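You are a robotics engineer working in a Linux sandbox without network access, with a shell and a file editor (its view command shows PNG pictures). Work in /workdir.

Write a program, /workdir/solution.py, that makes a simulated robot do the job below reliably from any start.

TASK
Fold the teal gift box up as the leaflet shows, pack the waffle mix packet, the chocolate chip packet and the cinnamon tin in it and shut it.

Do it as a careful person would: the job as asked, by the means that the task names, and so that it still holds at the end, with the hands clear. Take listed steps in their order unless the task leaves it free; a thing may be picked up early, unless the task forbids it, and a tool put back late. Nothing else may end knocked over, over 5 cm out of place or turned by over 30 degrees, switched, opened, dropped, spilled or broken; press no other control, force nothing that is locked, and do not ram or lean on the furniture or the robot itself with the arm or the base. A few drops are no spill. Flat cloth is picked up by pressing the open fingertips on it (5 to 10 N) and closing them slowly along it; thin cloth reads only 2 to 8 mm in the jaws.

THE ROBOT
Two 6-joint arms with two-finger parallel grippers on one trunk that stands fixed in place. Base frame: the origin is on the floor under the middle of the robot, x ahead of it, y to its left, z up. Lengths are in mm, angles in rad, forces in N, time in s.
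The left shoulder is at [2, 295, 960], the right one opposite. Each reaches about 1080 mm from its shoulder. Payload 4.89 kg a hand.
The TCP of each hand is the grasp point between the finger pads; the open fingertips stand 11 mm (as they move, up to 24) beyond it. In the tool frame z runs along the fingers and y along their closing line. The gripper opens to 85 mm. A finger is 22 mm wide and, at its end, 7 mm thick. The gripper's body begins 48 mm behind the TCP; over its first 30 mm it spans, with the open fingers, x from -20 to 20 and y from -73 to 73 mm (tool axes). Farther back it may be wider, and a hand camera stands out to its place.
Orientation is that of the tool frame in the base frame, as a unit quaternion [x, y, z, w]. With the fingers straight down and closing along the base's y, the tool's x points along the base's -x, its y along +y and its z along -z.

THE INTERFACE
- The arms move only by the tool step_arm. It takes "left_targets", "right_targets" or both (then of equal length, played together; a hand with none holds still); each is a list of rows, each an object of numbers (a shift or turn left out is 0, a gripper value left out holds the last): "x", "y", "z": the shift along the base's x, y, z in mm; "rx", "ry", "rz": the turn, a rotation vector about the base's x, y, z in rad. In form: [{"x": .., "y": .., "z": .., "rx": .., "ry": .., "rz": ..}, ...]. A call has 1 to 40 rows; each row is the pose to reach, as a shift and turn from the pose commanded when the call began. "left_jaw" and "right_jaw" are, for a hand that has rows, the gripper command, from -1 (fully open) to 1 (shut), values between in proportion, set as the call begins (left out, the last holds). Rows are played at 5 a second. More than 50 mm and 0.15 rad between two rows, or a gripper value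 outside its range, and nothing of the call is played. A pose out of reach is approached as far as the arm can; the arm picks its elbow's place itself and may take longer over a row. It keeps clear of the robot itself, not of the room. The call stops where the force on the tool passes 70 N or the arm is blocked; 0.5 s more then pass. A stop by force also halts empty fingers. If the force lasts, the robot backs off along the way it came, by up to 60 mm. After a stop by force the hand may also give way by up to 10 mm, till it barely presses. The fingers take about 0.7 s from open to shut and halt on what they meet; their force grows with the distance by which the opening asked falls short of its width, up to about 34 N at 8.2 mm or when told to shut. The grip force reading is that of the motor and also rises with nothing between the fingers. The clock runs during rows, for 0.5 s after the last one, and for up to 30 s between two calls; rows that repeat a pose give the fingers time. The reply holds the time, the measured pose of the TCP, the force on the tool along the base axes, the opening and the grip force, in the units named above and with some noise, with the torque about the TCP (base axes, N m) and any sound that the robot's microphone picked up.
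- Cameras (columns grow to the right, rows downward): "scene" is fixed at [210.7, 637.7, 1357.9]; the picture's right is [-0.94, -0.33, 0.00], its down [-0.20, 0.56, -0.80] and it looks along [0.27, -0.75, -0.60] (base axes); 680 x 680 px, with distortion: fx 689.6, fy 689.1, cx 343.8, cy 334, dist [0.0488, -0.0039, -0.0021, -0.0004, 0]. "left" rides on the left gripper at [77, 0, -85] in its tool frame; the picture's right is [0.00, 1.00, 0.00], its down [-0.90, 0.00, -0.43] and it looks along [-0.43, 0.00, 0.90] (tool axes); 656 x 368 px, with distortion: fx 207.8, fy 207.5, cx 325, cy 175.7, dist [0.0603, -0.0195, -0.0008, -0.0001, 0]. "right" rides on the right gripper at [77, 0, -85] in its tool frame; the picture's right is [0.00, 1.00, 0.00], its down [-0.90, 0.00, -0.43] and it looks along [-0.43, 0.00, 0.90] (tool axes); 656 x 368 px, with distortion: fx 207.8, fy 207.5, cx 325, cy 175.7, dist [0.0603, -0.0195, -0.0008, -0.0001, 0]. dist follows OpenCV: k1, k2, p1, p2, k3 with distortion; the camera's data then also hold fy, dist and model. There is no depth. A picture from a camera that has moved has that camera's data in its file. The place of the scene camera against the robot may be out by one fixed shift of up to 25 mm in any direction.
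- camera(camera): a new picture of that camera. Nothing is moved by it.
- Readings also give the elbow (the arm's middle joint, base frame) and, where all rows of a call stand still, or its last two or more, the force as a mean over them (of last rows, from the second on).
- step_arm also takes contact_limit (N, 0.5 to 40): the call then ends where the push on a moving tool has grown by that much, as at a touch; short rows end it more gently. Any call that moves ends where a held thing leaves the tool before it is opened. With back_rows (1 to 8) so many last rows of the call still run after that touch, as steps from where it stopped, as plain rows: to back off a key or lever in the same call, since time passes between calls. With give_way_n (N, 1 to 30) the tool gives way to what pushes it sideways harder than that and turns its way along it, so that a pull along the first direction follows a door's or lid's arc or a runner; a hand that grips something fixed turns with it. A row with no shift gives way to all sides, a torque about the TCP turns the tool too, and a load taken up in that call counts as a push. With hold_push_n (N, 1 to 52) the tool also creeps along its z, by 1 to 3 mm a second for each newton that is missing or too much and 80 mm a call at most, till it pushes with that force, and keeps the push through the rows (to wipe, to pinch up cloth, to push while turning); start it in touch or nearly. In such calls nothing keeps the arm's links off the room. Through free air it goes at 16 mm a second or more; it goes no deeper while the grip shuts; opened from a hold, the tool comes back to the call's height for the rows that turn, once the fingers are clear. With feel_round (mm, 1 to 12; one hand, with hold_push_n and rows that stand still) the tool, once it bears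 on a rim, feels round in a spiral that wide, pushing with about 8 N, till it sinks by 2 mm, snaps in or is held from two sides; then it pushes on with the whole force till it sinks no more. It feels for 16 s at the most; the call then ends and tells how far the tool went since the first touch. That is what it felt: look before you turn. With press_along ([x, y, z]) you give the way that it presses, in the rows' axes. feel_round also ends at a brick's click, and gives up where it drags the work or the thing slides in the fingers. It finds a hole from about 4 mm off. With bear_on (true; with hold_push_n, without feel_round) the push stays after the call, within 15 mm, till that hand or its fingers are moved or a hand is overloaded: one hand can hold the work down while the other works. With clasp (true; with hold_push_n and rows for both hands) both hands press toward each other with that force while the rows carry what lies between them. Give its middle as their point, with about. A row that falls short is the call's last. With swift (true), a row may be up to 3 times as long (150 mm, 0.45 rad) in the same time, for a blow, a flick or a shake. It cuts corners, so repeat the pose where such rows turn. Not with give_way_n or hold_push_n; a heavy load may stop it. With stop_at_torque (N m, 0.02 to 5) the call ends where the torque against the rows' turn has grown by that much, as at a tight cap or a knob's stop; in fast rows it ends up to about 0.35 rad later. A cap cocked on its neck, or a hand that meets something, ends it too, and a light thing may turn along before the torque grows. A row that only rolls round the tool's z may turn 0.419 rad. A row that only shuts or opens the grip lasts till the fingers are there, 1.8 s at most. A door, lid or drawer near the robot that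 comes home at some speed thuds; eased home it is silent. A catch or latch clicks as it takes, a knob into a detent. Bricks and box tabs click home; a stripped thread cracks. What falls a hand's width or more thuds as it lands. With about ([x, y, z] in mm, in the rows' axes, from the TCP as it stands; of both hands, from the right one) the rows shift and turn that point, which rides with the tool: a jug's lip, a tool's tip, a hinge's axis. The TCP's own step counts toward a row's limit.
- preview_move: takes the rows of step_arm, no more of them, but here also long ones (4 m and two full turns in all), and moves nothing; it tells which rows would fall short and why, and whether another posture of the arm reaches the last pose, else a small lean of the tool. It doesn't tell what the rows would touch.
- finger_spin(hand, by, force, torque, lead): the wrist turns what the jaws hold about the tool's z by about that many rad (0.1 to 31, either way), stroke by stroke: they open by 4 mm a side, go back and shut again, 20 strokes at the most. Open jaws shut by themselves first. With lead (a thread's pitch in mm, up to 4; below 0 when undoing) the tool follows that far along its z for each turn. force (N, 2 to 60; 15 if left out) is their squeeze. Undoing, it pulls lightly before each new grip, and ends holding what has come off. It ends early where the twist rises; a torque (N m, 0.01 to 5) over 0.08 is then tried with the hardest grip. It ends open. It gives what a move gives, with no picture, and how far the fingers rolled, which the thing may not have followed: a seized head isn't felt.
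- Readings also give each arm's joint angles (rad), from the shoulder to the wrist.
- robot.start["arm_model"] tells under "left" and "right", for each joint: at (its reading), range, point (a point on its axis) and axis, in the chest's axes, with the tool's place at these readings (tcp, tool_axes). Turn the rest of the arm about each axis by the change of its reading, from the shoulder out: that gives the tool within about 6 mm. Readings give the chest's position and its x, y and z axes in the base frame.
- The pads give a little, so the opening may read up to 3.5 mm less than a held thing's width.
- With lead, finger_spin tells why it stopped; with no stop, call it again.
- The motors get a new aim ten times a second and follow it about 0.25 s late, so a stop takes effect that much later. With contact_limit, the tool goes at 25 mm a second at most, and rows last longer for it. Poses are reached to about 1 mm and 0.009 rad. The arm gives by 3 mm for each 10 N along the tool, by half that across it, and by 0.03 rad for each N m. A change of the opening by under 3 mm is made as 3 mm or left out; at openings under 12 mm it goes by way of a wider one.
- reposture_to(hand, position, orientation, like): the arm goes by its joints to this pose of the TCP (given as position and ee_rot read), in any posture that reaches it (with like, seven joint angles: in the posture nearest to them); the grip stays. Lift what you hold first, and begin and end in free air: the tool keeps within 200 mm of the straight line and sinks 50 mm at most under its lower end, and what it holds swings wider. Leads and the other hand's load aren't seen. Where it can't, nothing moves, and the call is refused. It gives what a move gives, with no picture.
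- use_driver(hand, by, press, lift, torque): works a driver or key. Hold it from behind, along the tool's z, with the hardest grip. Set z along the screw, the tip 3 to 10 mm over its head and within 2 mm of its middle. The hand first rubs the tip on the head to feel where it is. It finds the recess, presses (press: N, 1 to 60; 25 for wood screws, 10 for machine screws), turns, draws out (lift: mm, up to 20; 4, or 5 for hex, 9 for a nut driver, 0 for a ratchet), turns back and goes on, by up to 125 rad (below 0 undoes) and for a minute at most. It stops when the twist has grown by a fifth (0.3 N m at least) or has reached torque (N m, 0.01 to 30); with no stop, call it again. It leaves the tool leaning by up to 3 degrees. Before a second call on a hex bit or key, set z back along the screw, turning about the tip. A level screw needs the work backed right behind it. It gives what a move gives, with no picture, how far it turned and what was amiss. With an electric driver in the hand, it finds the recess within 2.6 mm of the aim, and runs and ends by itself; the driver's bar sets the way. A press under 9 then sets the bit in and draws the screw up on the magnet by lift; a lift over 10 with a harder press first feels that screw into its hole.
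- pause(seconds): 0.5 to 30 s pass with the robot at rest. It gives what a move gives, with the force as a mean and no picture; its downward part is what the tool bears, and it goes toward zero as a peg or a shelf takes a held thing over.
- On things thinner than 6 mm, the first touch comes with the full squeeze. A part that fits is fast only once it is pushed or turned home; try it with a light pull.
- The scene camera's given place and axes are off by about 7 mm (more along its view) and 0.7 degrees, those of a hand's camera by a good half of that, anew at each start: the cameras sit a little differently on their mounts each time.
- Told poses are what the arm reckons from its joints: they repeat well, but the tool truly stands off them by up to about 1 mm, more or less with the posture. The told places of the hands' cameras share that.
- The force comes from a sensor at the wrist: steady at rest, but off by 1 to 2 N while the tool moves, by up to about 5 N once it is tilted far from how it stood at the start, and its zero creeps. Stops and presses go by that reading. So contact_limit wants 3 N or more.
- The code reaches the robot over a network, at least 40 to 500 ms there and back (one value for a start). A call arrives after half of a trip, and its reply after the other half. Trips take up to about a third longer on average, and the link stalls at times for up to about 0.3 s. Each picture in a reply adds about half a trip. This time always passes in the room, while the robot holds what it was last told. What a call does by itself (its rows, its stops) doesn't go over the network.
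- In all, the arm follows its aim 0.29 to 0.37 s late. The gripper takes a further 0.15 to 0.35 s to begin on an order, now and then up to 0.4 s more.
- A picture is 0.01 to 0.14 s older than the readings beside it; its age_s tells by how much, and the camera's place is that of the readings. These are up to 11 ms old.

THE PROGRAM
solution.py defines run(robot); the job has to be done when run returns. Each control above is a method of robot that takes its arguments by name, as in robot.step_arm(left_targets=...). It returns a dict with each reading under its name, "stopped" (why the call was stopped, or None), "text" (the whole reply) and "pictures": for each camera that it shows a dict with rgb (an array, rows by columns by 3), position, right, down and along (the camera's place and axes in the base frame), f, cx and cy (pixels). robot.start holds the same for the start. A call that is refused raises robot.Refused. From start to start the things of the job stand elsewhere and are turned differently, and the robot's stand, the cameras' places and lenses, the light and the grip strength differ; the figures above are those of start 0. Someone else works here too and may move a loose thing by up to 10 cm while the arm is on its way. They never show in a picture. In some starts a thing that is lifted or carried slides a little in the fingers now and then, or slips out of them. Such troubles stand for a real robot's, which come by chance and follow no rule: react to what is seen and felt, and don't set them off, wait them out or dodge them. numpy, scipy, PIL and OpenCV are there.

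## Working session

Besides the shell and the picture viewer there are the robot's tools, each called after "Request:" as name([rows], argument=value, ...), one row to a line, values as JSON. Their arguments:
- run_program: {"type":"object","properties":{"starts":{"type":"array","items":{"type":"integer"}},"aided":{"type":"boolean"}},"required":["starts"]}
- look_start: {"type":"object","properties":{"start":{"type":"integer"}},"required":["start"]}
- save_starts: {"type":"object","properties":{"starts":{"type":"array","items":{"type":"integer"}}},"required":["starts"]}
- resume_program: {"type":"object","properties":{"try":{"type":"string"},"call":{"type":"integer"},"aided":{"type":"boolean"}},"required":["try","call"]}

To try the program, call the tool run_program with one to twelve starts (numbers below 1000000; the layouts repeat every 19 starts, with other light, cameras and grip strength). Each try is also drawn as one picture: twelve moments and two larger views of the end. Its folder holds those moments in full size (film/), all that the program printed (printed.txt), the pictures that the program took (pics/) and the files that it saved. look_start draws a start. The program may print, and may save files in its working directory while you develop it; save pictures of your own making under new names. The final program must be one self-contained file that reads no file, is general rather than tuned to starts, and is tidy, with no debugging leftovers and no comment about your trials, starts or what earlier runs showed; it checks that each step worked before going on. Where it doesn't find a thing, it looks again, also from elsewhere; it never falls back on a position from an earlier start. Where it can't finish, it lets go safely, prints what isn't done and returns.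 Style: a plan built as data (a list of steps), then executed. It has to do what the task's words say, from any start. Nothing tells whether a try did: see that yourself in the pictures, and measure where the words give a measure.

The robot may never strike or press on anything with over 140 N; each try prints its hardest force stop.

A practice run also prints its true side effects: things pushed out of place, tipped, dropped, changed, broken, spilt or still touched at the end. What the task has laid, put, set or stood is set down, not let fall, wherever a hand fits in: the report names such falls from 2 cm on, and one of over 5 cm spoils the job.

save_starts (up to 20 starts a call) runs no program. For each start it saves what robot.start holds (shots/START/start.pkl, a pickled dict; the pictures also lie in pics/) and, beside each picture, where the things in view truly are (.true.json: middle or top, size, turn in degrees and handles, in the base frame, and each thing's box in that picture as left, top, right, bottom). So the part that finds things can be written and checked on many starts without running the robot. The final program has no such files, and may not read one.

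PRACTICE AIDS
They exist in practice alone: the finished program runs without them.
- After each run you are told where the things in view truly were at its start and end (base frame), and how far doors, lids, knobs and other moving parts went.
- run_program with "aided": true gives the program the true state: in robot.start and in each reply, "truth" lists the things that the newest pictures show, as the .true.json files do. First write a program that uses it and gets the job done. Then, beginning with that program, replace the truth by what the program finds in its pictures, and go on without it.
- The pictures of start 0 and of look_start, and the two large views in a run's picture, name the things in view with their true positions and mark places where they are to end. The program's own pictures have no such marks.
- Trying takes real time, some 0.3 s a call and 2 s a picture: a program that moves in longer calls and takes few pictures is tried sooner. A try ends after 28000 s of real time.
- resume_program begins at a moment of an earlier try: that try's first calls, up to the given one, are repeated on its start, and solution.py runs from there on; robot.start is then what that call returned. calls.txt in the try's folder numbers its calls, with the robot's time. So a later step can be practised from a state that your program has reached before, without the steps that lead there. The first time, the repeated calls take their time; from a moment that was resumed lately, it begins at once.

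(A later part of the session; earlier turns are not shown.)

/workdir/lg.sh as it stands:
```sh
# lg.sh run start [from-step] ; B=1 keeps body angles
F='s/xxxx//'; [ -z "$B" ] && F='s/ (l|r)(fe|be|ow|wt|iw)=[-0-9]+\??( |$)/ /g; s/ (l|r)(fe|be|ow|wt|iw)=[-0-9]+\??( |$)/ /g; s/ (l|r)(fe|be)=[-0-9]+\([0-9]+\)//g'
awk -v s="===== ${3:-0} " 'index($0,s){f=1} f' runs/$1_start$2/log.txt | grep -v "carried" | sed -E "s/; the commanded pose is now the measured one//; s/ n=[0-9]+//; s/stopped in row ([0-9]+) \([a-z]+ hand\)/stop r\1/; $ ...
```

Request:
run_program(starts=[60,63,64,65,66,67,68,69], aided=true)

```text
start 60: the program ran to its end; ended at 97 s after 39 calls; force stops 0; side effects: none; picture: runs/053_start60/film.png
truly, at the start (base frame, mm): teal gift box middle [399.0, 126.0, 741.0], turned -128.0 degrees; waffle mix packet middle [588.0, 343.0, 749.0], turned 167.0 degrees; teal gift box inside top [402.0, 124.0, 742.0], turned -128.0 degrees; chocolate chip packet middle [475.0, -152.0, 748.0], turned 124.0 degrees; cinnamon tin middle [585.0, -186.0, 748.0], turned -108.0 degrees; teal gift box left inner wall middle [510.0, 270.0, 741.0], turned to 0.0 degrees (shut 90.0, open 0.0); teal gift box left wall top middle [491.0, 246.0, 741.0], turned to 0.0 degrees (shut 90.0, open 0.0); teal gift box left outer wall middle [472.0, 221.0, 741.0], turned to -0.0 degrees (shut 90.0, open 0.0); tomato slice middle [530.0, 440.0, 752.0], turned -87.0 degrees; teal gift box left front ear middle [402.0, 266.0, 741.0], turned to -0.0 degrees (shut 90.0, open 0.0); teal gift box left back ear middle [534.0, 165.0, 741.0], turned to 0.0 degrees (shut 90.0, open 0.0); sausage patty middle [448.0, 441.0, 753.0], turned -87.0 degrees; cheese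 square middle [364.0, 440.0, 751.0], turned -87.0 degrees; teal gift box left lid wing middle [598.0, 104.0, 741.0], turned to 0.0 degrees (shut 90.0, open 0.0); tomato slice middle [530.0, 523.0, 752.0], turned -98.0 degrees; filling platter middle [406.0, 482.0, 743.0], turned -90.0 degrees
truly, at the end (base frame, mm): teal gift box middle [399.0, 126.0, 741.0], turned -128.0 degrees; waffle mix packet middle [588.0, 343.0, 749.0], turned 167.0 degrees; teal gift box inside top [402.0, 124.0, 742.0], turned -128.0 degrees; chocolate chip packet middle [475.0, -152.0, 748.0], turned 124.0 degrees; cinnamon tin middle [585.0, -186.0, 748.0], turned -108.0 degrees; filling platter middle [406.0, 482.0, 743.0], turned -90.0 degrees; slider leaflet middle [747.0, 672.0, 873.0], turned -90.0 degrees; sausage patty middle [448.0, 441.0, 753.0], turned -87.0 degrees; tomato slice middle [530.0, 440.0, 752.0], turned -87.0 degrees; egg round middle [281.0, 523.0, 753.0], turned -98.0 degrees; cheese square middle [364.0, 440.0, 751.0], turned -87.0 degrees; egg round middle [281.0, 440.0, 753.0], turned -87.0 degrees
truly, parts that move: teal gift box left inner wall turns from 90 (shut) to 0 (open) degrees: 0 at the start, 0 to 0 on the way, -0 at the end; teal gift box left wall top turns from 90 (shut) to 0 (open) degrees: 0 at the start, 0 to 0 on the way, -0 at the end; teal gift box left outer wall turns from 90 (shut) to 0 (open) degrees: -0 at the start, -0 to -0 on the way, -0 at the end; teal gift box left front ear turns from 90 (shut) to 0 (open) degrees: -0 at the start, -0 to -0 on the way, -0 at the end; teal gift box left back ear turns from 90 (shut) to 0 (open) degrees: 0 at the start, 0 to 0 on the way, 0 at the end; teal gift box left lid wing turns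 from 90 (shut) to 0 (open) degrees: 0 at the start, 0 to 0 on the way, 0 at the end; teal gift box right lid wing turns from 90 (shut) to 0 (open) degrees: 0 at the start, 0 to 0 on the way, 0 at the end; teal gift box lid turns from 90 (shut) to 0 (open) degrees: -0 at the start, -0 to -0 on the way, 0 at the end
clear the work space: the chocolate chip packet is out of reach
clear the work space: the chocolate chip packet is out of reach
clear the work space: the chocolate chip packet is out of reach

start 63: the program ran to its end; ended at 673 s after 287 calls; force stops 0; side effects: none; picture: runs/053_start63/film.png
truly, at the start (base frame, mm): teal gift box middle [395.0, -176.0, 741.0], turned -90.0 degrees; waffle mix packet middle [533.0, 128.0, 749.0], turned 156.0 degrees; teal gift box inside top [399.0, -176.0, 742.0], turned -90.0 degrees; chocolate chip packet middle [508.0, -382.0, 748.0], turned 142.0 degrees; cinnamon tin middle [699.0, -372.0, 748.0], turned 18.0 degrees; teal gift box right inner wall middle [395.0, -358.0, 741.0], turned to 0.0 degrees (shut 90.0, open 0.0); teal gift box right wall top middle [395.0, -328.0, 741.0], turned to 0.0 degrees (shut 90.0, open 0.0); teal gift box right back ear middle [478.0, -290.0, 741.0], turned to 0.0 degrees (shut 90.0, open 0.0); teal gift box right outer wall middle [395.0, -296.0, 741.0], turned to -0.0 degrees (shut 90.0, open 0.0); gift box leaflet middle [770.0, -116.0, 873.0], turned -89.0 degrees; teal gift box left lid wing middle [566.0, -73.0, 741.0], turned to 0.0 degrees (shut 90.0, open 0.0); teal gift box right lid wing middle [565.0, -281.0, 741.0], turned to 0.0 degrees (shut 90.0, open 0.0); teal gift box left back ear middle [479.0, -63.0, 741.0], turned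 to 0.0 degrees (shut 90.0, open 0.0); teal gift box right front ear middle [311.0, -289.0, 741.0], turned to -0.0 degrees (shut 90.0, open 0.0); teal gift box lid middle [564.0, -177.0, 741.0], turned to -0.0 degrees (shut 90.0, open 0.0); teal gift box left wall top middle [396.0, -25.0, 741.0], turned to 0.0 degrees (shut 90.0, open 0.0)
truly, at the end (base frame, mm): teal gift box middle [397.0, -61.0, 794.0], turned -91.0 degrees; waffle mix packet middle [624.0, 186.0, 749.0], turned 91.0 degrees; teal gift box inside top [400.0, -61.0, 791.0], turned -91.0 degrees; chocolate chip packet middle [550.0, -373.0, 748.0], turned 180.0 degrees; cinnamon tin middle [699.0, -372.0, 748.0], turned 18.0 degrees; teal gift box right front ear middle [415.0, -151.0, 840.0], turned to 84.8 degrees (shut 90.0, open 0.0); teal gift box left front ear middle [417.0, 30.0, 840.0], turned to 83.6 degrees (shut 90.0, open 0.0); teal gift box right inner wall middle [455.0, -161.0, 814.0], turned to 73.3 degrees (shut 90.0, open 0.0); teal gift box right wall top middle [442.0, -187.0, 809.0], turned to 32.6 degrees (shut 90.0, open 0.0); teal gift box front wall middle [404.0, -61.0, 862.0], turned to 77.3 degrees (shut 90.0, open 0.0); teal gift box right outer wall middle [418.0, -169.0, 801.0], turned to 52.4 degrees (shut 90.0, open 0.0); teal gift box left outer wall middle [399.0, 59.0, 794.0], turned to 1.1 degrees (shut 90.0, open 0.0); teal gift box left wall top middle [400.0, 91.0, 795.0], turned to 1.0 degrees (shut 90.0, open 0.0); teal gift box left inner wall middle [402.0, 121.0, 795.0], turned to 0.8 degrees (shut 90.0, open 0.0); teal gift box right back ear middle [441.0, -152.0, 766.0], turned to 83.5 degrees (shut 90.0, open 0.0); teal gift box left back ear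 middle [443.0, 30.0, 766.0], turned to 83.2 degrees (shut 90.0, open 0.0)
truly, parts that move: teal gift box right inner wall turns from 90 (shut) to 0 (open) degrees: 0 at the start, 0 to 126.9 on the way, 73.3 at the end; teal gift box right wall top turns from 90 (shut) to 0 (open) degrees: 0 at the start, 0 to 61.5 on the way, 32.6 at the end; teal gift box right back ear turns from 90 (shut) to 0 (open) degrees: 0 at the start, -1.1 to 164.6 on the way, 83.5 at the end; teal gift box right outer wall turns from 90 (shut) to 0 (open) degrees: -0 at the start, -0 to 90.5 on the way, 52.4 at the end; teal gift box left lid wing turns from 90 (shut) to 0 (open) degrees: 0 at the start, 0 to 1.1 on the way, 1 at the end; teal gift box right lid wing turns from 90 (shut) to 0 (open) degrees: 0 at the start, 0 to 0 on the way, 0 at the end; teal gift box left back ear turns from 90 (shut) to 0 (open) degrees: 0 at the start, -7.3 to 161.4 on the way, 83.2 at the end; teal gift box right front ear turns from 90 (shut) to 0 (open) degrees: -0 at the start, -16.4 to 163.7 on the way, 84.8 at the end
fold and lock the right wall: the box does not look as it should
fold and lock the right wall: the box does not look as it should
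fold and lock the right wall: the box does not look as it should

start 64: the program ran to its end; ended at 760 s after 420 calls; force stops 0; side effects: none; picture: runs/053_start64/film.png
truly, at the start (base frame, mm): teal gift box middle [446.0, -109.0, 741.0], turned -84.0 degrees; waffle mix packet middle [603.0, 84.0, 749.0], turned -179.0 degrees; teal gift box inside top [450.0, -108.0, 742.0], turned -84.0 degrees; chocolate chip packet middle [519.0, -370.0, 748.0], turned -9.0 degrees; cinnamon tin middle [676.0, -298.0, 748.0], turned 156.0 degrees; teal gift box right inner wall middle [465.0, -290.0, 741.0], turned to 0.0 degrees (shut 90.0, open 0.0); teal gift box right wall top middle [462.0, -259.0, 741.0], turned to 0.0 degrees (shut 90.0, open 0.0); teal gift box right outer wall middle [459.0, -228.0, 741.0], turned to -0.0 degrees (shut 90.0, open 0.0); teal gift box right front ear middle [375.0, -230.0, 741.0], turned to -0.0 degrees (shut 90.0, open 0.0); teal gift box left back ear middle [517.0, 13.0, 741.0], turned to 0.0 degrees (shut 90.0, open 0.0); teal gift box left lid wing middle [605.0, 13.0, 741.0], turned to 0.0 degrees (shut 90.0, open 0.0); teal gift box right back ear middle [541.0, -212.0, 741.0], turned to 0.0 degrees (shut 90.0, open 0.0); teal gift box left wall top middle [430.0, 42.0, 741.0], turned to 0.0 degrees (shut 90.0, open 0.0); teal gift box left outer wall middle [433.0, 11.0, 741.0], turned to -0.0 degrees (shut 90.0, open 0.0); teal gift box left inner wall middle [427.0, 72.0, 741.0], turned to 0.0 degrees (shut 90.0, open 0.0); teal gift box lid middle [614.0, -91.0, 741.0], turned to -0.0 degrees (shut 90.0, open 0.0)
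truly, at the end (base frame, mm): teal gift box left wall top middle [487.0, 31.0, 799.0], turned to 87.7 degrees (shut 90.0, open 0.0); teal gift box right wall top middle [484.0, -146.0, 799.0], turned to 85.3 degrees (shut 90.0, open 0.0); teal gift box left lid wing middle [486.0, 24.0, 775.0], turned to 92.0 degrees (shut 90.0, open 0.0); teal gift box right lid wing middle [484.0, -139.0, 775.0], turned to 92.1 degrees (shut 90.0, open 0.0); teal gift box left outer wall middle [487.0, 34.0, 770.0], turned to 89.6 degrees (shut 90.0, open 0.0); teal gift box left inner wall middle [487.0, 29.0, 771.0], turned to 92.3 degrees (shut 90.0, open 0.0); teal gift box right outer wall middle [484.0, -148.0, 770.0], turned to 89.5 degrees (shut 90.0, open 0.0); teal gift box right inner wall middle [484.0, -143.0, 771.0], turned to 93.9 degrees (shut 90.0, open 0.0); teal gift box lid middle [486.0, -57.0, 797.0], turned to 91.0 degrees (shut 90.0, open 0.0); teal gift box back wall middle [541.0, -58.0, 770.0], turned to 91.1 degrees (shut 90.0, open 0.0); teal gift box front wall middle [429.0, -57.0, 770.0], turned to 89.3 degrees (shut 90.0, open 0.0); teal gift box tuck flap middle [431.0, -57.0, 769.0], turned to 88.5 degrees (shut 90.0, open 0.0); sausage patty middle [497.0, 241.0, 753.0], turned -87.0 degrees; tomato slice middle [580.0, 241.0, 752.0], turned -87.0 degrees; cheese square middle [414.0, 241.0, 751.0], turned -87.0 degrees; filling platter middle [456.0, 282.0, 743.0], turned -90.0 degrees
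truly, parts that move: teal gift box right inner wall turns from 90 (shut) to 0 (open) degrees: 0 at the start, 0 to 111 on the way, 93.9 at the end; teal gift box right wall top turns from 90 (shut) to 0 (open) degrees: 0 at the start, 0 to 88 on the way, 85.3 at the end; teal gift box right outer wall turns from 90 (shut) to 0 (open) degrees: -0 at the start, -0 to 90.5 on the way, 89.5 at the end; teal gift box right front ear turns from 90 (shut) to 0 (open) degrees: -0 at the start, -15.5 to 165 on the way, 89.5 at the end; teal gift box left back ear turns from 90 (shut) to 0 (open) degrees: 0 at the start, -6.8 to 162.6 on the way, 89.5 at the end; teal gift box left lid wing turns from 90 (shut) to 0 (open) degrees: 0 at the start, -0.5 to 161.8 on the way, 92 at the end; teal gift box right back ear turns from 90 (shut) to 0 (open) degrees: 0 at the start, -1.2 to 165.4 on the way, 89.6 at the end; teal gift box left wall top turns from 90 (shut) to 0 (open) degrees: 0 at the start, -0.3 to 103.7 on the way, 87.7 at the end

start 65: the program ran to its end; ended at 190 s after 100 calls; force stops 1, the hardest at 71 N; side effects: none; picture: runs/053_start65/film.png
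truly, at the start (base frame, mm): teal gift box middle [405.0, 39.0, 741.0], turned -86.0 degrees; waffle mix packet middle [589.0, 263.0, 749.0], turned -18.0 degrees; teal gift box inside top [409.0, 39.0, 742.0], turned -86.0 degrees; chocolate chip packet middle [505.0, -200.0, 748.0], turned -164.0 degrees; cinnamon tin middle [644.0, -166.0, 748.0], turned -155.0 degrees; tomato slice middle [580.0, 390.0, 752.0], turned -87.0 degrees; sausage patty middle [498.0, 391.0, 753.0], turned -87.0 degrees; teal gift box left lid wing middle [567.0, 156.0, 741.0], turned to 0.0 degrees (shut 90.0, open 0.0); teal gift box left back ear middle [479.0, 158.0, 741.0], turned to 0.0 degrees (shut 90.0, open 0.0); cheese square middle [414.0, 390.0, 751.0], turned -87.0 degrees; teal gift box left inner wall middle [391.0, 220.0, 741.0], turned to 0.0 degrees (shut 90.0, open 0.0); teal gift box left wall top middle [393.0, 190.0, 741.0], turned to 0.0 degrees (shut 90.0, open 0.0); filling platter middle [456.0, 432.0, 743.0], turned -90.0 degrees; tomato slice middle [580.0, 473.0, 752.0], turned -98.0 degrees; teal gift box right lid wing middle [583.0, -52.0, 741.0], turned to 0.0 degrees (shut 90.0, open 0.0); teal gift box left outer wall middle [396.0, 158.0, 741.0], turned to -0.0 degrees (shut 90.0, open 0.0)
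truly, at the end (base frame, mm): teal gift box middle [434.0, 24.0, 741.0], turned -90.0 degrees; waffle mix packet middle [589.0, 263.0, 749.0], turned -18.0 degrees; teal gift box inside top [438.0, 24.0, 742.0], turned -90.0 degrees; chocolate chip packet middle [736.0, -224.0, 748.0], turned 180.0 degrees; cinnamon tin middle [632.0, -212.0, 748.0], turned 173.0 degrees; teal gift box left outer wall middle [433.0, 144.0, 741.0], turned to -0.0 degrees (shut 90.0, open 0.0); teal gift box left back ear middle [517.0, 137.0, 741.0], turned to 0.0 degrees (shut 90.0, open 0.0); teal gift box back wall middle [519.0, 24.0, 741.0], turned to -0.0 degrees (shut 90.0, open 0.0); teal gift box left wall top middle [433.0, 175.0, 741.0], turned to 0.1 degrees (shut 90.0, open 0.0); teal gift box left inner wall middle [433.0, 206.0, 741.0], turned to 0.0 degrees (shut 90.0, open 0.0); teal gift box left front ear middle [350.0, 136.0, 741.0], turned to 0.0 degrees (shut 90.0, open 0.0); teal gift box front wall middle [349.0, 23.0, 741.0], turned to 0.0 degrees (shut 90.0, open 0.0); teal gift box left lid wing middle [604.0, 129.0, 741.0], turned to 0.0 degrees (shut 90.0, open 0.0); teal gift box lid middle [603.0, 24.0, 741.0], turned to 0.0 degrees (shut 90.0, open 0.0); teal gift box right back ear middle [518.0, -89.0, 741.0], turned to 0.0 degrees (shut 90.0, open 0.0); teal gift box right outer wall middle [435.0, -96.0, 741.0], turned to -0.0 degrees (shut 90.0, open 0.0)
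truly, parts that move: teal gift box left lid wing turns from 90 (shut) to 0 (open) degrees: 0 at the start, 0 to 0 on the way, 0 at the end; teal gift box left back ear turns from 90 (shut) to 0 (open) degrees: 0 at the start, 0 to 0 on the way, 0 at the end; teal gift box left inner wall turns from 90 (shut) to 0 (open) degrees: 0 at the start, 0 to 0 on the way, 0 at the end; teal gift box left wall top turns from 90 (shut) to 0 (open) degrees: 0 at the start, 0 to 0.1 on the way, 0.1 at the end; teal gift box right lid wing turns from 90 (shut) to 0 (open) degrees: 0 at the start, 0 to 0 on the way, 0 at the end; teal gift box left outer wall turns from 90 (shut) to 0 (open) degrees: -0 at the start, -0 to -0 on the way, -0 at the end; teal gift box right back ear turns from 90 (shut) to 0 (open) degrees: 0 at the start, 0 to 0 on the way, 0 at the end; teal gift box back wall turns from 90 (shut) to 0 (open) degrees: -0 at the start, -0 to -0 on the way, -0 at the end
clear the work space: the cinnamon tin is not in the fingers
lay the flat box ready: the hands could not move together
raise the front wall: the left hand could not reach its aim
raise the front wall: the left hand could not reach its aim
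raise the front wall: the left hand could not reach its aim

start 66: the program ran to its end; ended at 957 s after 445 calls; force stops 0; side effects: none; picture: runs/053_start66/film.png
truly, at the start (base frame, mm): teal gift box middle [395.0, -114.0, 741.0], turned -79.0 degrees; waffle mix packet middle [498.0, 143.0, 749.0], turned -113.0 degrees; teal gift box inside top [399.0, -113.0, 742.0], turned -79.0 degrees; chocolate chip packet middle [641.0, -327.0, 748.0], turned 72.0 degrees; cinnamon tin middle [566.0, -282.0, 748.0], turned -151.0 degrees; teal gift box left lid wing middle [543.0, 20.0, 741.0], turned to 0.0 degrees (shut 90.0, open 0.0); gift box leaflet middle [806.0, -113.0, 873.0], turned -91.0 degrees; teal gift box tuck flap middle [640.0, -68.0, 741.0], turned to -0.0 degrees (shut 90.0, open 0.0); tomato slice middle [580.0, 241.0, 752.0], turned -87.0 degrees; teal gift box lid middle [561.0, -83.0, 741.0], turned to -0.0 degrees (shut 90.0, open 0.0); teal gift box left back ear middle [456.0, 13.0, 741.0], turned to 0.0 degrees (shut 90.0, open 0.0); sausage patty middle [497.0, 241.0, 753.0], turned -87.0 degrees; teal gift box right inner wall middle [428.0, -293.0, 741.0], turned to 0.0 degrees (shut 90.0, open 0.0); teal gift box back wall middle [478.0, -98.0, 741.0], turned to -0.0 degrees (shut 90.0, open 0.0); tomato slice middle [580.0, 324.0, 752.0], turned -98.0 degrees; teal gift box right wall top middle [422.0, -262.0, 741.0], turned to 0.0 degrees (shut 90.0, open 0.0)
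truly, at the end (base frame, mm): teal gift box right wall top middle [495.0, -147.0, 799.0], turned to 86.3 degrees (shut 90.0, open 0.0); teal gift box left wall top middle [479.0, 30.0, 799.0], turned to 87.9 degrees (shut 90.0, open 0.0); teal gift box right lid wing middle [494.0, -140.0, 775.0], turned to 92.2 degrees (shut 90.0, open 0.0); teal gift box left lid wing middle [479.0, 23.0, 775.0], turned to 92.3 degrees (shut 90.0, open 0.0); teal gift box right outer wall middle [495.0, -149.0, 770.0], turned to 89.5 degrees (shut 90.0, open 0.0); teal gift box right inner wall middle [495.0, -144.0, 771.0], turned to 93.0 degrees (shut 90.0, open 0.0); teal gift box left outer wall middle [478.0, 33.0, 770.0], turned to 89.5 degrees (shut 90.0, open 0.0); teal gift box left inner wall middle [479.0, 27.0, 771.0], turned to 91.4 degrees (shut 90.0, open 0.0); teal gift box lid middle [487.0, -58.0, 797.0], turned to 91.2 degrees (shut 90.0, open 0.0); teal gift box back wall middle [542.0, -53.0, 770.0], turned to 90.9 degrees (shut 90.0, open 0.0); teal gift box front wall middle [431.0, -63.0, 770.0], turned to 89.5 degrees (shut 90.0, open 0.0); teal gift box tuck flap middle [433.0, -63.0, 769.0], turned to 88.3 degrees (shut 90.0, open 0.0); sausage patty middle [497.0, 241.0, 753.0], turned -87.0 degrees; cheese square middle [414.0, 241.0, 751.0], turned -87.0 degrees; tomato slice middle [580.0, 241.0, 752.0], turned -87.0 degrees; filling platter middle [456.0, 282.0, 743.0], turned -90.0 degrees
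truly, parts that move: teal gift box left lid wing turns from 90 (shut) to 0 (open) degrees: 0 at the start, -0.5 to 161.7 on the way, 92.3 at the end; teal gift box tuck flap turns from 90 (shut) to 0 (open) degrees: -0 at the start, -4.2 to 114.3 on the way, 88.3 at the end; teal gift box lid turns from 90 (shut) to 0 (open) degrees: -0 at the start, -24.3 to 91.3 on the way, 91.2 at the end; teal gift box left back ear turns from 90 (shut) to 0 (open) degrees: 0 at the start, -7.5 to 162.5 on the way, 89.5 at the end; teal gift box right inner wall turns from 90 (shut) to 0 (open) degrees: 0 at the start, 0 to 111.8 on the way, 93 at the end; teal gift box back wall turns from 90 (shut) to 0 (open) degrees: -0 at the start, -0 to 91.3 on the way, 90.9 at the end; teal gift box right wall top turns from 90 (shut) to 0 (open) degrees: 0 at the start, 0 to 88.8 on the way, 86.3 at the end; teal gift box left outer wall turns from 90 (shut) to 0 (open) degrees: -0 at the start, -4.3 to 90.5 on the way, 89.5 at the end

start 67: the program ran to its end; ended at 235 s after 116 calls; force stops 3, the hardest at 80 N; side effects: none; picture: runs/053_start67/film.png
truly, at the start (base frame, mm): teal gift box middle [313.0, 45.0, 741.0], turned -67.0 degrees; waffle mix packet middle [543.0, 259.0, 749.0], turned -4.0 degrees; teal gift box inside top [317.0, 47.0, 742.0], turned -67.0 degrees; chocolate chip packet middle [515.0, -150.0, 748.0], turned 89.0 degrees; cinnamon tin middle [485.0, -229.0, 748.0], turned -3.0 degrees; tomato slice middle [530.0, 390.0, 752.0], turned -87.0 degrees; gift box leaflet middle [771.0, 10.0, 873.0], turned -91.0 degrees; tomato slice middle [530.0, 473.0, 752.0], turned -98.0 degrees; slider leaflet middle [747.0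, 622.0, 873.0], turned -90.0 degrees; sausage patty middle [448.0, 391.0, 753.0], turned -87.0 degrees; teal gift box right inner wall middle [384.0, -122.0, 741.0], turned to 0.0 degrees (shut 90.0, open 0.0); teal gift box tuck flap middle [543.0, 143.0, 741.0], turned to -0.0 degrees (shut 90.0, open 0.0); teal gift box right lid wing middle [511.0, 16.0, 741.0], turned to 0.0 degrees (shut 90.0, open 0.0); sausage patty middle [448.0, 474.0, 753.0], turned -98.0 degrees; teal gift box right back ear middle [434.0, -26.0, 741.0], turned to 0.0 degrees (shut 90.0, open 0.0); teal gift box right wall top middle [372.0, -94.0, 741.0], turned to 0.0 degrees (shut 90.0, open 0.0)
truly, at the end (base frame, mm): teal gift box middle [321.0, 41.0, 741.0], turned -70.0 degrees; waffle mix packet middle [615.0, 236.0, 749.0], turned 0.0 degrees; teal gift box inside top [325.0, 43.0, 742.0], turned -70.0 degrees; chocolate chip packet middle [599.0, -212.0, 748.0], turned 0.0 degrees; cinnamon tin middle [412.0, 280.0, 748.0], turned -32.0 degrees; teal gift box right front ear middle [282.0, -94.0, 741.0], turned to 0.0 degrees (shut 90.0, open 0.0); teal gift box left back ear middle [360.0, 176.0, 741.0], turned to 0.1 degrees (shut 90.0, open 0.0); teal gift box left wall top middle [269.0, 183.0, 741.0], turned to -0.0 degrees (shut 90.0, open 0.0); teal gift box right wall top middle [374.0, -100.0, 741.0], turned to 0.0 degrees (shut 90.0, open 0.0); teal gift box left inner wall middle [258.0, 212.0, 741.0], turned to -0.0 degrees (shut 90.0, open 0.0); teal gift box left outer wall middle [280.0, 154.0, 741.0], turned to 0.0 degrees (shut 90.0, open 0.0); teal gift box right outer wall middle [363.0, -71.0, 741.0], turned to 0.1 degrees (shut 90.0, open 0.0); teal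 gift box right inner wall middle [385.0, -129.0, 741.0], turned to 0.0 degrees (shut 90.0, open 0.0); teal gift box left lid wing middle [445.0, 198.0, 741.0], turned to 0.0 degrees (shut 90.0, open 0.0); teal gift box front wall middle [242.0, 12.0, 741.0], turned to -0.0 degrees (shut 90.0, open 0.0); teal gift box left front ear middle [204.0, 118.0, 741.0], turned to 0.0 degrees (shut 90.0, open 0.0)
truly, parts that move: teal gift box right inner wall turns from 90 (shut) to 0 (open) degrees: 0 at the start, 0 to 0 on the way, 0 at the end; teal gift box tuck flap turns from 90 (shut) to 0 (open) degrees: -0 at the start, -0 to -0 on the way, 0 at the end; teal gift box right lid wing turns from 90 (shut) to 0 (open) degrees: 0 at the start, 0 to 0 on the way, 0 at the end; teal gift box right back ear turns from 90 (shut) to 0 (open) degrees: 0 at the start, 0 to 0 on the way, 0 at the end; teal gift box right wall top turns from 90 (shut) to 0 (open) degrees: 0 at the start, 0 to 0 on the way, 0 at the end; teal gift box left lid wing turns from 90 (shut) to 0 (open) degrees: 0 at the start, 0 to 0 on the way, 0 at the end; teal gift box lid turns from 90 (shut) to 0 (open) degrees: -0 at the start, -0 to -0 on the way, 0 at the end; teal gift box right outer wall turns from 90 (shut) to 0 (open) degrees: -0 at the start, -0 to 0.1 on the way, 0.1 at the end
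lay the flat box ready: the hands could not move together
lay the flat box ready: the hands could not move together
lay the flat box ready: the hands could not move together

start 68: the program ran to its end; ended at 196 s after 85 calls; force stops 3, the hardest at 131 N; side effects: none; picture: runs/053_start68/film.png
truly, at the start (base frame, mm): teal gift box middle [301.0, -103.0, 741.0], turned -106.0 degrees; waffle mix packet middle [502.0, 147.0, 749.0], turned -59.0 degrees; teal gift box inside top [305.0, -104.0, 742.0], turned -106.0 degrees; chocolate chip packet middle [537.0, -306.0, 748.0], turned -88.0 degrees; cinnamon tin middle [620.0, -242.0, 748.0], turned 19.0 degrees; teal gift box tuck flap middle [542.0, -171.0, 741.0], turned to -0.0 degrees (shut 90.0, open 0.0); gift box leaflet middle [777.0, -65.0, 873.0], turned -90.0 degrees; tomato slice middle [530.0, 290.0, 752.0], turned -87.0 degrees; teal gift box left lid wing middle [494.0, -49.0, 741.0], turned to 0.0 degrees (shut 90.0, open 0.0); teal gift box right lid wing middle [437.0, -250.0, 741.0], turned to 0.0 degrees (shut 90.0, open 0.0); teal gift box left back ear middle [412.0, -17.0, 741.0], turned to 0.0 degrees (shut 90.0, open 0.0); sausage patty middle [448.0, 291.0, 753.0], turned -87.0 degrees; teal gift box lid middle [464.0, -149.0, 741.0], turned to -0.0 degrees (shut 90.0, open 0.0); teal gift box left inner wall middle [350.0, 72.0, 741.0], turned to 0.0 degrees (shut 90.0, open 0.0); teal gift box left wall top middle [342.0, 42.0, 741.0], turned to 0.0 degrees (shut 90.0, open 0.0); tomato slice middle [530.0, 373.0, 752.0], turned -98.0 degrees
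truly, at the end (base frame, mm): teal gift box middle [324.0, -69.0, 741.0], turned -100.0 degrees; waffle mix packet middle [603.0, 204.0, 749.0], turned 0.0 degrees; teal gift box inside top [328.0, -70.0, 742.0], turned -100.0 degrees; chocolate chip packet middle [537.0, -306.0, 748.0], turned -88.0 degrees; cinnamon tin middle [620.0, -242.0, 748.0], turned 19.0 degrees; teal gift box right back ear middle [386.0, -195.0, 741.0], turned to 0.0 degrees (shut 90.0, open 0.0); teal gift box left front ear middle [262.0, 57.0, 741.0], turned to 0.2 degrees (shut 90.0, open 0.0); teal gift box left wall top middle [351.0, 80.0, 741.0], turned to 0.1 degrees (shut 90.0, open 0.0); teal gift box right wall top middle [297.0, -218.0, 741.0], turned to 0.1 degrees (shut 90.0, open 0.0); teal gift box left inner wall middle [357.0, 110.0, 741.0], turned to 0.0 degrees (shut 90.0, open 0.0); teal gift box left outer wall middle [346.0, 49.0, 741.0], turned to 0.0 degrees (shut 90.0, open 0.0); teal gift box right inner wall middle [291.0, -248.0, 741.0], turned to -0.0 degrees (shut 90.0, open 0.0); teal gift box right outer wall middle [302.0, -187.0, 741.0], turned to 0.0 degrees (shut 90.0, open 0.0); teal gift box right lid wing middle [473.0, -202.0, 741.0], turned to 0.0 degrees (shut 90.0, open 0.0); teal gift box left back ear middle [426.0, 27.0, 741.0], turned to 0.0 degrees (shut 90.0, open 0.0); teal gift box back wall middle [408.0, -84.0, 741.0], turned to -0.0 degrees (shut 90.0, open 0.0)
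truly, parts that move: teal gift box tuck flap turns from 90 (shut) to 0 (open) degrees: -0 at the start, -0 to -0 on the way, 0 at the end; teal gift box left lid wing turns from 90 (shut) to 0 (open) degrees: 0 at the start, 0 to 0 on the way, 0 at the end; teal gift box right lid wing turns from 90 (shut) to 0 (open) degrees: 0 at the start, 0 to 0 on the way, 0 at the end; teal gift box left back ear turns from 90 (shut) to 0 (open) degrees: 0 at the start, 0 to 0 on the way, 0 at the end; teal gift box lid turns from 90 (shut) to 0 (open) degrees: -0 at the start, -0 to -0 on the way, 0 at the end; teal gift box left inner wall turns from 90 (shut) to 0 (open) degrees: 0 at the start, 0 to 0 on the way, 0 at the end; teal gift box left wall top turns from 90 (shut) to 0 (open) degrees: 0 at the start, 0 to 0.1 on the way, 0.1 at the end; teal gift box right back ear turns from 90 (shut) to 0 (open) degrees: 0 at the start, 0 to 0.2 on the way, 0 at the end
lay the flat box ready: the hands could not move together
lay the flat box ready: the hands could not move together
lay the flat box ready: the hands could not move together

start 69: the program ran to its end; ended at 867 s after 431 calls; force stops 0; side effects: none; picture: runs/053_start69/film.png
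truly, at the start (base frame, mm): teal gift box middle [526.0, -101.0, 741.0], turned -91.0 degrees; waffle mix packet middle [641.0, 136.0, 749.0], turned -60.0 degrees; teal gift box inside top [530.0, -101.0, 742.0], turned -91.0 degrees; chocolate chip packet middle [669.0, -308.0, 748.0], turned -180.0 degrees; cinnamon tin middle [560.0, -318.0, 750.0], turned -120.0 degrees; teal gift box right inner wall middle [523.0, -283.0, 741.0], turned to -0.0 degrees (shut 90.0, open 0.0); teal gift box right wall top middle [523.0, -253.0, 741.0], turned to -0.0 degrees (shut 90.0, open 0.0); teal gift box left inner wall middle [529.0, 81.0, 741.0], turned to 0.0 degrees (shut 90.0, open 0.0); teal gift box left wall top middle [529.0, 50.0, 741.0], turned to 0.0 degrees (shut 90.0, open 0.0); teal gift box left outer wall middle [528.0, 19.0, 741.0], turned to -0.0 degrees (shut 90.0, open 0.0); teal gift box right outer wall middle [524.0, -221.0, 741.0], turned to -0.0 degrees (shut 90.0, open 0.0); teal gift box left back ear middle [612.0, 10.0, 741.0], turned to 0.0 degrees (shut 90.0, open 0.0); teal gift box right front ear middle [441.0, -213.0, 741.0], turned to -0.0 degrees (shut 90.0, open 0.0); teal gift box left front ear middle [445.0, 13.0, 741.0], turned to -0.0 degrees (shut 90.0, open 0.0); teal gift box right back ear middle [608.0, -216.0, 741.0], turned to 0.0 degrees (shut 90.0, open 0.0); teal gift box left lid wing middle [699.0, 0.0, 741.0], turned to 0.0 degrees (shut 90.0, open 0.0)
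truly, at the end (base frame, mm): teal gift box left wall top middle [519.0, 79.0, 799.0], turned to 88.2 degrees (shut 90.0, open 0.0); teal gift box right wall top middle [517.0, -98.0, 799.0], turned to 85.5 degrees (shut 90.0, open 0.0); teal gift box left lid wing middle [518.0, 73.0, 775.0], turned to 89.8 degrees (shut 90.0, open 0.0); teal gift box right lid wing middle [516.0, -90.0, 775.0], turned to 94.7 degrees (shut 90.0, open 0.0); teal gift box left outer wall middle [519.0, 82.0, 770.0], turned to 89.6 degrees (shut 90.0, open 0.0); teal gift box left inner wall middle [519.0, 77.0, 771.0], turned to 91.7 degrees (shut 90.0, open 0.0); teal gift box right outer wall middle [517.0, -101.0, 770.0], turned to 89.5 degrees (shut 90.0, open 0.0); teal gift box right inner wall middle [517.0, -95.0, 771.0], turned to 93.8 degrees (shut 90.0, open 0.0); teal gift box lid middle [518.0, -9.0, 797.0], turned to 90.9 degrees (shut 90.0, open 0.0); teal gift box back wall middle [573.0, -10.0, 770.0], turned to 91.2 degrees (shut 90.0, open 0.0); teal gift box front wall middle [462.0, -9.0, 770.0], turned to 89.2 degrees (shut 90.0, open 0.0); cheese square middle [514.0, 291.0, 751.0], turned -87.0 degrees; sausage patty middle [597.0, 291.0, 753.0], turned -87.0 degrees; egg round middle [431.0, 291.0, 753.0], turned -87.0 degrees; filling platter middle [556.0, 332.0, 743.0], turned -90.0 degrees; tomato slice middle [680.0, 291.0, 752.0], turned -87.0 degrees
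truly, parts that move: teal gift box right inner wall turns from 90 (shut) to 0 (open) degrees: -0 at the start, -0 to 114 on the way, 93.8 at the end; teal gift box right wall top turns from 90 (shut) to 0 (open) degrees: -0 at the start, -0 to 88.1 on the way, 85.5 at the end; teal gift box left inner wall turns from 90 (shut) to 0 (open) degrees: 0 at the start, 0 to 104.6 on the way, 91.7 at the end; teal gift box left wall top turns from 90 (shut) to 0 (open) degrees: 0 at the start, -0.3 to 103.7 on the way, 88.2 at the end; teal gift box left outer wall turns from 90 (shut) to 0 (open) degrees: -0 at the start, -3.9 to 90.5 on the way, 89.6 at the end; teal gift box right outer wall turns from 90 (shut) to 0 (open) degrees: -0 at the start, -0 to 90.5 on the way, 89.5 at the end; teal gift box left back ear turns from 90 (shut) to 0 (open) degrees: 0 at the start, -6.7 to 160.6 on the way, 89.5 at the end; teal gift box right front ear turns from 90 (shut) to 0 (open) degrees: -0 at the start, -16.9 to 163.3 on the way, 89.5 at the end
```

```bash
cd /workdir
for s in 65 67 68; do echo "--- $s"; W=260 sh lg.sh 053 $s 2; done
```

```text
--- 65
[77] ===== 2 lay the flat box ready t 153 real 253
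[80] LOOK blank [404.9 39.5 4.4] err [-0.1 0.5 0.4] 1.00
[80] saw choc [760.5 -96. ] 166 score 0.03 err [ 24.5 128. ] -14 tilt 0
[80] saw waff [556.5 269.5] 162 score -1.00 err [-32.5 6.5] 0 tilt 0
[80] saw cinn [670. -96.5] 0 score -0.03 err [ 38. 115.5] 7 tilt 0
[86] # left stop r6: the force on the tool passed its limit at 71 N (the readings are from after the stop) [101.6 129.1 0.1] F [-13.7 6.7 39.1]
[86] TROUBLE the hands could not move together slide_blank:1264 > push_blank:1247 > move_together:766
[91] ===== 2 lay the flat box ready t 179 real 292
[94] LOOK blank [433.7 24.5 0.2] err [-0.3 0.5 0.2] 1.00
[94] saw choc [761. -97.] 162 score 0.01 err [ 25. 127.] -18 tilt 0
[94] saw waff [556.5 271.5] 162 score -1.00 err [-32.5 8.5] 0 tilt 0
[94] saw cinn [ 670. -108.] 0 score -0.02 err [ 38. 104.] 7 tilt 0
[95] ===== 3 raise the front wall t 184 real 303
[96] # left left hand out of reach, approached as far as the arm can: row 7 (row 7: the arm would meet the other arm; short by 23.0 mm and 0.052 rad) [ 13.6 137.5 263.4] F [-0.5 5.8 -0.2]
[96] TROUBLE the left hand could not reach its aim raise_front_wall:1442 > look_unheld:1324 > withdraw:1292 > move:873 > play:866
[97] ===== 3 raise the front wall t 187 real 306
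[98] # left left hand out of reach, approached as far as the arm can: row 1 (row 1: the arm would meet the other arm; short by 23.0 mm and 0.035 rad) [ 13.6 137.4 263.3] F [-0.6 6. -0.5]
[98] TROUBLE the left hand could not reach its aim raise_front_wall:1442 > look_unheld:1324 > withdraw:1292 > move:873 > play:866
[99] ===== 3 raise the front wall t 189 real 309
[100] # left left hand out of reach, approached as far as the arm can: row 1 (row 1: the arm would meet the other arm; short by 23.0 mm and 0.035 rad) [ 13.6 137.4 263.3] F [-0.3 5.9 -0.3]
[100] TROUBLE the left hand could not reach its aim raise_front_wall:1442 > look_unheld:1324 > withdraw:1292 > move:873 > play:866
--- 67
[79] ===== 2 lay the flat box ready t 165 real 267
[82] LOOK blank [312.8 45.7 23. ] err [-0.2 0.7 0. ] 1.00
[82] saw choc [0. 0.] 0 score -1.00 err [-599. 212.] 0 tilt 0
[82] saw waff [538.5 155.5] 108 score -1.00 err [-76.5 -80.5] -72 tilt 0
[82] saw cinn [411.5 279. ] 0 score 0.73 err [-0.5 -1. ] 32 tilt 0
[88] # left stop r2: the force on the tool passed its limit at 70 N (the readings are from after the stop) [ 65.5 150.1 0.8] F [-0.6 0.3 1.2]
[88] TROUBLE the hands could not move together slide_blank:1264 > push_blank:1247 > move_together:766
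[93] ===== 2 lay the flat box ready t 190 real 307
[96] LOOK blank [314. 45.2 22.7] err [ 0. 0.2 -0.3] 1.00
[96] saw choc [604.5 -85. ] 0 score -0.00 err [ 5.5 127. ] 0 tilt 0
[96] saw waff [540.5 157.5] 108 score -1.00 err [-74.5 -78.5] -72 tilt 0
[96] saw cinn [429.5 205. ] 0 score 0.03 err [ 17.5 -75. ] 32 tilt 0
[102] # left stop r3: the force on the tool passed its limit at 70 N (the readings are from after the stop) [ 72.4 146.1 0.6] F [-0.2 0.2 0.7]
[102] TROUBLE the hands could not move together slide_blank:1264 > push_blank:1247 > move_together:766
[107] ===== 2 lay the flat box ready t 215 real 349
[110] LOOK blank [317.9 42.7 21.6] err [-0.1 0.7 -0.4] 1.00
[110] saw choc [0. 0.] 0 score -1.00 err [-599. 212.] 0 tilt 0
[110] saw waff [540.5 155.5] 108 score -1.00 err [-74.5 -80.5] -72 tilt 0
[110] saw cinn [395.5 237. ] 0 score 0.04 err [-16.5 -43. ] 32 tilt 0
[116] # left stop r3: the force on the tool passed its limit at 80 N (the readings are from after the stop) [ 69.5 148.1 0.6] F [-0.1 0.6 0.2]
[116] TROUBLE the hands could not move together slide_blank:1264 > push_blank:1247 > move_together:766
--- 68
[47] ===== 2 lay the flat box ready t 118 real 212
[51] LOOK blank [ 301. -103. -15.7] err [0. 0. 0.3] 1.00
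[51] saw choc [ 433. -254.] 148 score 0.04 err [-104. 52.] 56 tilt 0
[51] saw waff [0. 0.] 0 score -1.00 err [-603. -204.] 0 tilt 0
[51] saw cinn [ 619. -241.] 0 score 0.81 err [-1. 1.] -19 tilt 0
[57] # left stop r4: the force on the tool passed its limit at 131 N (the readings are from after the stop) [-63.8 161. 1.1] F [-1.4 1.5 3.7]
[57] TROUBLE the hands could not move together slide_blank:1264 > push_blank:1247 > move_together:766
[62] ===== 2 lay the flat box ready t 148 real 253
[65] LOOK blank [308.2 -93.7 -13.1] err [ 0.2 0.3 -0.1] 1.00
[65] saw choc [ 446.5 -239.5] 148 score 0.05 err [-90.5 66.5] 56 tilt 0
[65] saw waff [0. 0.] 0 score -1.00 err [-603. -204.] 0 tilt 0
[65] saw cinn [ 619.5 -241.5] 0 score 0.81 err [-0.5 0.5] -19 tilt 0
[71] # left stop r4: the force on the tool passed its limit at 104 N (the readings are from after the stop) [-62.6 160.8 0.1] F [-1.1 0.3 2.9]
[71] TROUBLE the hands could not move together slide_blank:1264 > push_blank:1247 > move_together:766
[76] ===== 2 lay the flat box ready t 174 real 290
[79] LOOK blank [313.3 -84.4 -12.3] err [-0.7 -0.4 -0.3] 1.00
[79] saw choc [ 453. -229.] 148 score 0.06 err [-84. 77.] 56 tilt 0
[79] saw waff [480. 159.5] 83 score 0.01 err [-123. -44.5] 83 tilt 0
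[79] saw cinn [ 619. -241.] 0 score 0.82 err [-1. 1.] -19 tilt 0
[85] # left stop r5: the force on the tool passed its limit at 92 N (the readings are from after the stop) [-62.1 166.4 0.1] F [-0.2 0.6 0.5]
[85] TROUBLE the hands could not move together slide_blank:1264 > push_blank:1247 > move_together:766
```

```bash
cd /workdir; W=260 sh lg.sh 053 60 0 | tail -22; echo; B=1 W=260 sh lg.sh 053 63 5
```

```text
[1] ===== 0 find the box and the items t 0 real 1
[28] saw choc [ 474.5 -152.5] 124 score 0.81 err [-0.5 -0.5] 0 tilt 0
[28] saw waff [586. 345.] 166 score 0.66 err [-2. 2.] 0 tilt 0
[28] saw cinn [ 585. -186.] 0 score 0.84 err [0. 0.] -72 tilt 0
[28] LOOK survey [398.9 126.2 -37.8] err [-0.1 0.2 0.2] 0.00
[28] z 739.1 table 204.0 -212.0 412.0 [380. 20.] [350. 20.] [470. 0.] [ 0.4 -4. 7. -0. 0.3 -0. ] [ 1. 1.8 -3.3 0.1 0.1 -0. ]
[29] watching ['teal gift box', 'filling platter']
[29] ===== 1 clear the work space t 72 real 174
[33] TROUBLE the chocolate chip packet is out of reach clear_space:1191 > pick:1136 > choose_grasp:1120
[34] watching ['teal gift box', 'filling platter', 'slider leaflet']
[34] ===== 1 clear the work space t 95 real 186
[36] TROUBLE the chocolate chip packet is out of reach clear_space:1191 > pick:1136 > choose_grasp:1120
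[37] watching ['teal gift box', 'filling platter', 'slider leaflet']
[37] ===== 1 clear the work space t 95 real 189
[39] TROUBLE the chocolate chip packet is out of reach clear_space:1191 > pick:1136 > choose_grasp:1120

[155] ===== 5 bring the box between the hands t 316 real 658
[158] LOOK left [472. -58.2 -0.5] err [-0. 0.8 -0.5] 0.98 fw=89 bw=70 lfe=-5 rfe=-5
[159] ===== 6 fold the left back ear in t 319 real 667
[166] LOOK left [473.2 -58.4 -0.4] err [ 0.2 0.6 -0.4] 0.98 fw=84 bw=66 lfe=-5 lbe=85 rfe=-5
[167] ===== 7 fold the left front ear in t 335 real 715
[174] LOOK left [475.1 -58.5 -0.6] err [ 0.1 0.5 -0.6] 0.99 fw=84 bw=66 lfe=88 lbe=85 rfe=-5
[175] ===== 8 fold the right back ear in t 350 real 758
[180] LOOK left right [474.7 -58.5 -0.6] err [-0.3 0.5 -0.6] 0.97 fw=76? bw=66? lfe=88 lbe=85 rfe=-6
[183] pinched front wall 1.9 23.8 [-0.4 0.4 0.2]
[190] LOOK right [474.5 -59.1 -0.7] err [-0.5 0.9 0.3] 0.93 fw=84 bw=65 lfe=88 lbe=85 rfe=-6 rbe=86
[191] ===== 9 fold the right front ear in t 378 real 826
[198] LOOK right [473.9 -59.7 -0.7] err [-1.1 1.3 0.3] 0.94 fw=84 bw=65 lfe=88 lbe=85 rfe=86 rbe=86
[199] ===== 10 fold and lock the right wall t 394 real 872
[216] ears pressed [-0.7 88.2 53.8]
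[222] # right [ 0.3 77.3 27.3] F [-4.3 -6.6 19.2]
[241] home 0 [28.5 89.4 17. ] [ 2.7 2.1 28.9]
[249] LOOK left right [470.3 -62.1 -1.5] err [73.3 -1.1 -0.5] tilt 72 0.04 fw=92(77) bw=89? lfe=88(84) lbe=85 rfe=86 rbe=86(84) row=49(52) rwt=105(33) riw=90(73)
[253] LOOK left right [418.3 22.3 -0.6] err [21.3 83.3 0.4] tilt 72 0.19 fw=96(77) bw=83? lfe=88(84) lbe=85 rfe=86 rbe=86(84) row=-4(52) rwt=-8(33) riw=56(73)
[259] LOOK left right [482.9 -66.5 -9.9] err [85.9 -5.5 -8.9] tilt 72 0.04 fw=93(77) bw=86? lfe=88(84) lbe=85 rfe=86 rbe=86(84) row=55 rwt=93(33) riw=87(73)
[259] TROUBLE the box does not look as it should fold_side_wall:1656 > look:1319
[263] LOOK left right [475.4 -63.2 -1. ] err [78.4 -2.2 -0. ] tilt 72 0.25 fw=39(77) bw=85? lid=71? tf=8? lfe=-8(84) lbe=-14(83) low=120(1) llw=115(1) rfe=86 rbe=-10(84) row=50(52) rwt=5(33) riw=90(73) rlw=30?
[267] LOOK left right [469.3 -63.4 -2.8] err [72.3 -2.4 -1.8] tilt 72 0.16 fw=35(77) bw=46? lid=92? tf=135? lfe=-1(84) lbe=28(83) low=128(1) llw=35(1) rfe=86 rbe=-7(84) row=60(52) rwt=30 riw=90(73) rlw=34?
[273] LOOK left right [478.5 -74.2 -16.8] err [ 81.5 -13.2 -15.8] tilt 72 0.14 fw=29(77) bw=22? lid=93? tf=129? lfe=91(84) lbe=28(83) low=124(1) llw=135? rfe=95(85) rbe=51(84) row=128(52) rwt=112(33) riw=-8(73) rlw=48?
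[273] TROUBLE the box does not look as it should get_ready:1934 > look:1319
[277] LOOK left right [474.4 -63.4 -1. ] err [77.4 -2.4 -0. ] tilt 72 0.25 fw=10(77) bw=84? lid=71? tf=8? lfe=-0(84) lbe=-13(83) low=130(1) llw=115(1) rfe=86 rbe=-9(84) row=54 rwt=-0(33) riw=90(73) rlw=25?
[281] LOOK left right [469.9 -62.8 -1.5] err [72.9 -1.8 -0.5] tilt 72 0.20 fw=35(77) bw=39? lid=69? tf=135? lfe=1(84) lbe=10(83) low=111(1) lwt=72(1) liw=113(1) llw=-9? rfe=86 rbe=14(84) row=120(52) rwt=109(33) riw=90(73) rlw=-11(0)
[287] LOOK left right [473.8 -63.6 -1.3] err [76.8 -2.6 -0.3] tilt 72 0.26 fw=25(77) bw=85? lid=75? tf=7? lfe=-7(84) lbe=-17(83) low=101(1) lwt=95(1) llw=109? rfe=130(85) rbe=0(84) row=57(52) rwt=0(33) riw=90(73) rlw=30?
[287] TROUBLE the box does not look as it should get_ready:1934 > look:1319
```

```bash
cd /workdir; grep -h "passed its limit" runs/053_start6[578]/log.txt | cut -c1-120; ls runs/053_start68 | head -30; sed -n '50,60p' runs/053_start68/calls.txt | cut -c1-300; grep -c . runs/053_start68/calls.txt
```

```text
[86]   # left stopped in row 6 (left hand): the force on the tool passed its limit at 71 N (the readings are from after 
[88]   # left stopped in row 2 (left hand): the force on the tool passed its limit at 70 N (the readings are from after 
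[102]   # left stopped in row 3 (left hand): the force on the tool passed its limit at 70 N (the readings are from after
[116]   # left stopped in row 3 (left hand): the force on the tool passed its limit at 80 N (the readings are from after
[57]   # left stopped in row 4 (right hand): the force on the tool passed its limit at 131 N (the readings are from afte
[71]   # left stopped in row 4 (right hand): the force on the tool passed its limit at 104 N (the readings are from afte
[85]   # left stopped in row 5 (right hand): the force on the tool passed its limit at 92 N (the readings are from after
calls.txt
film
film.png
log.txt
pics
printed.txt
solution.py
state0_1.pkl
state1_31.pkl
state2_47.pkl
state2_62.pkl
state2_76.pkl
survey.pkl
50 126.8 s step_arm
51 127.1 s camera
52 131.1 s step_arm
53 133.4 s step_arm
54 137.3 s step_arm
55 139.4 s step_arm
56 141.2 s step_arm
57 142.6 s step_arm
58 143.9 s step_arm
59 145.3 s step_arm
60 146.6 s step_arm
85
```

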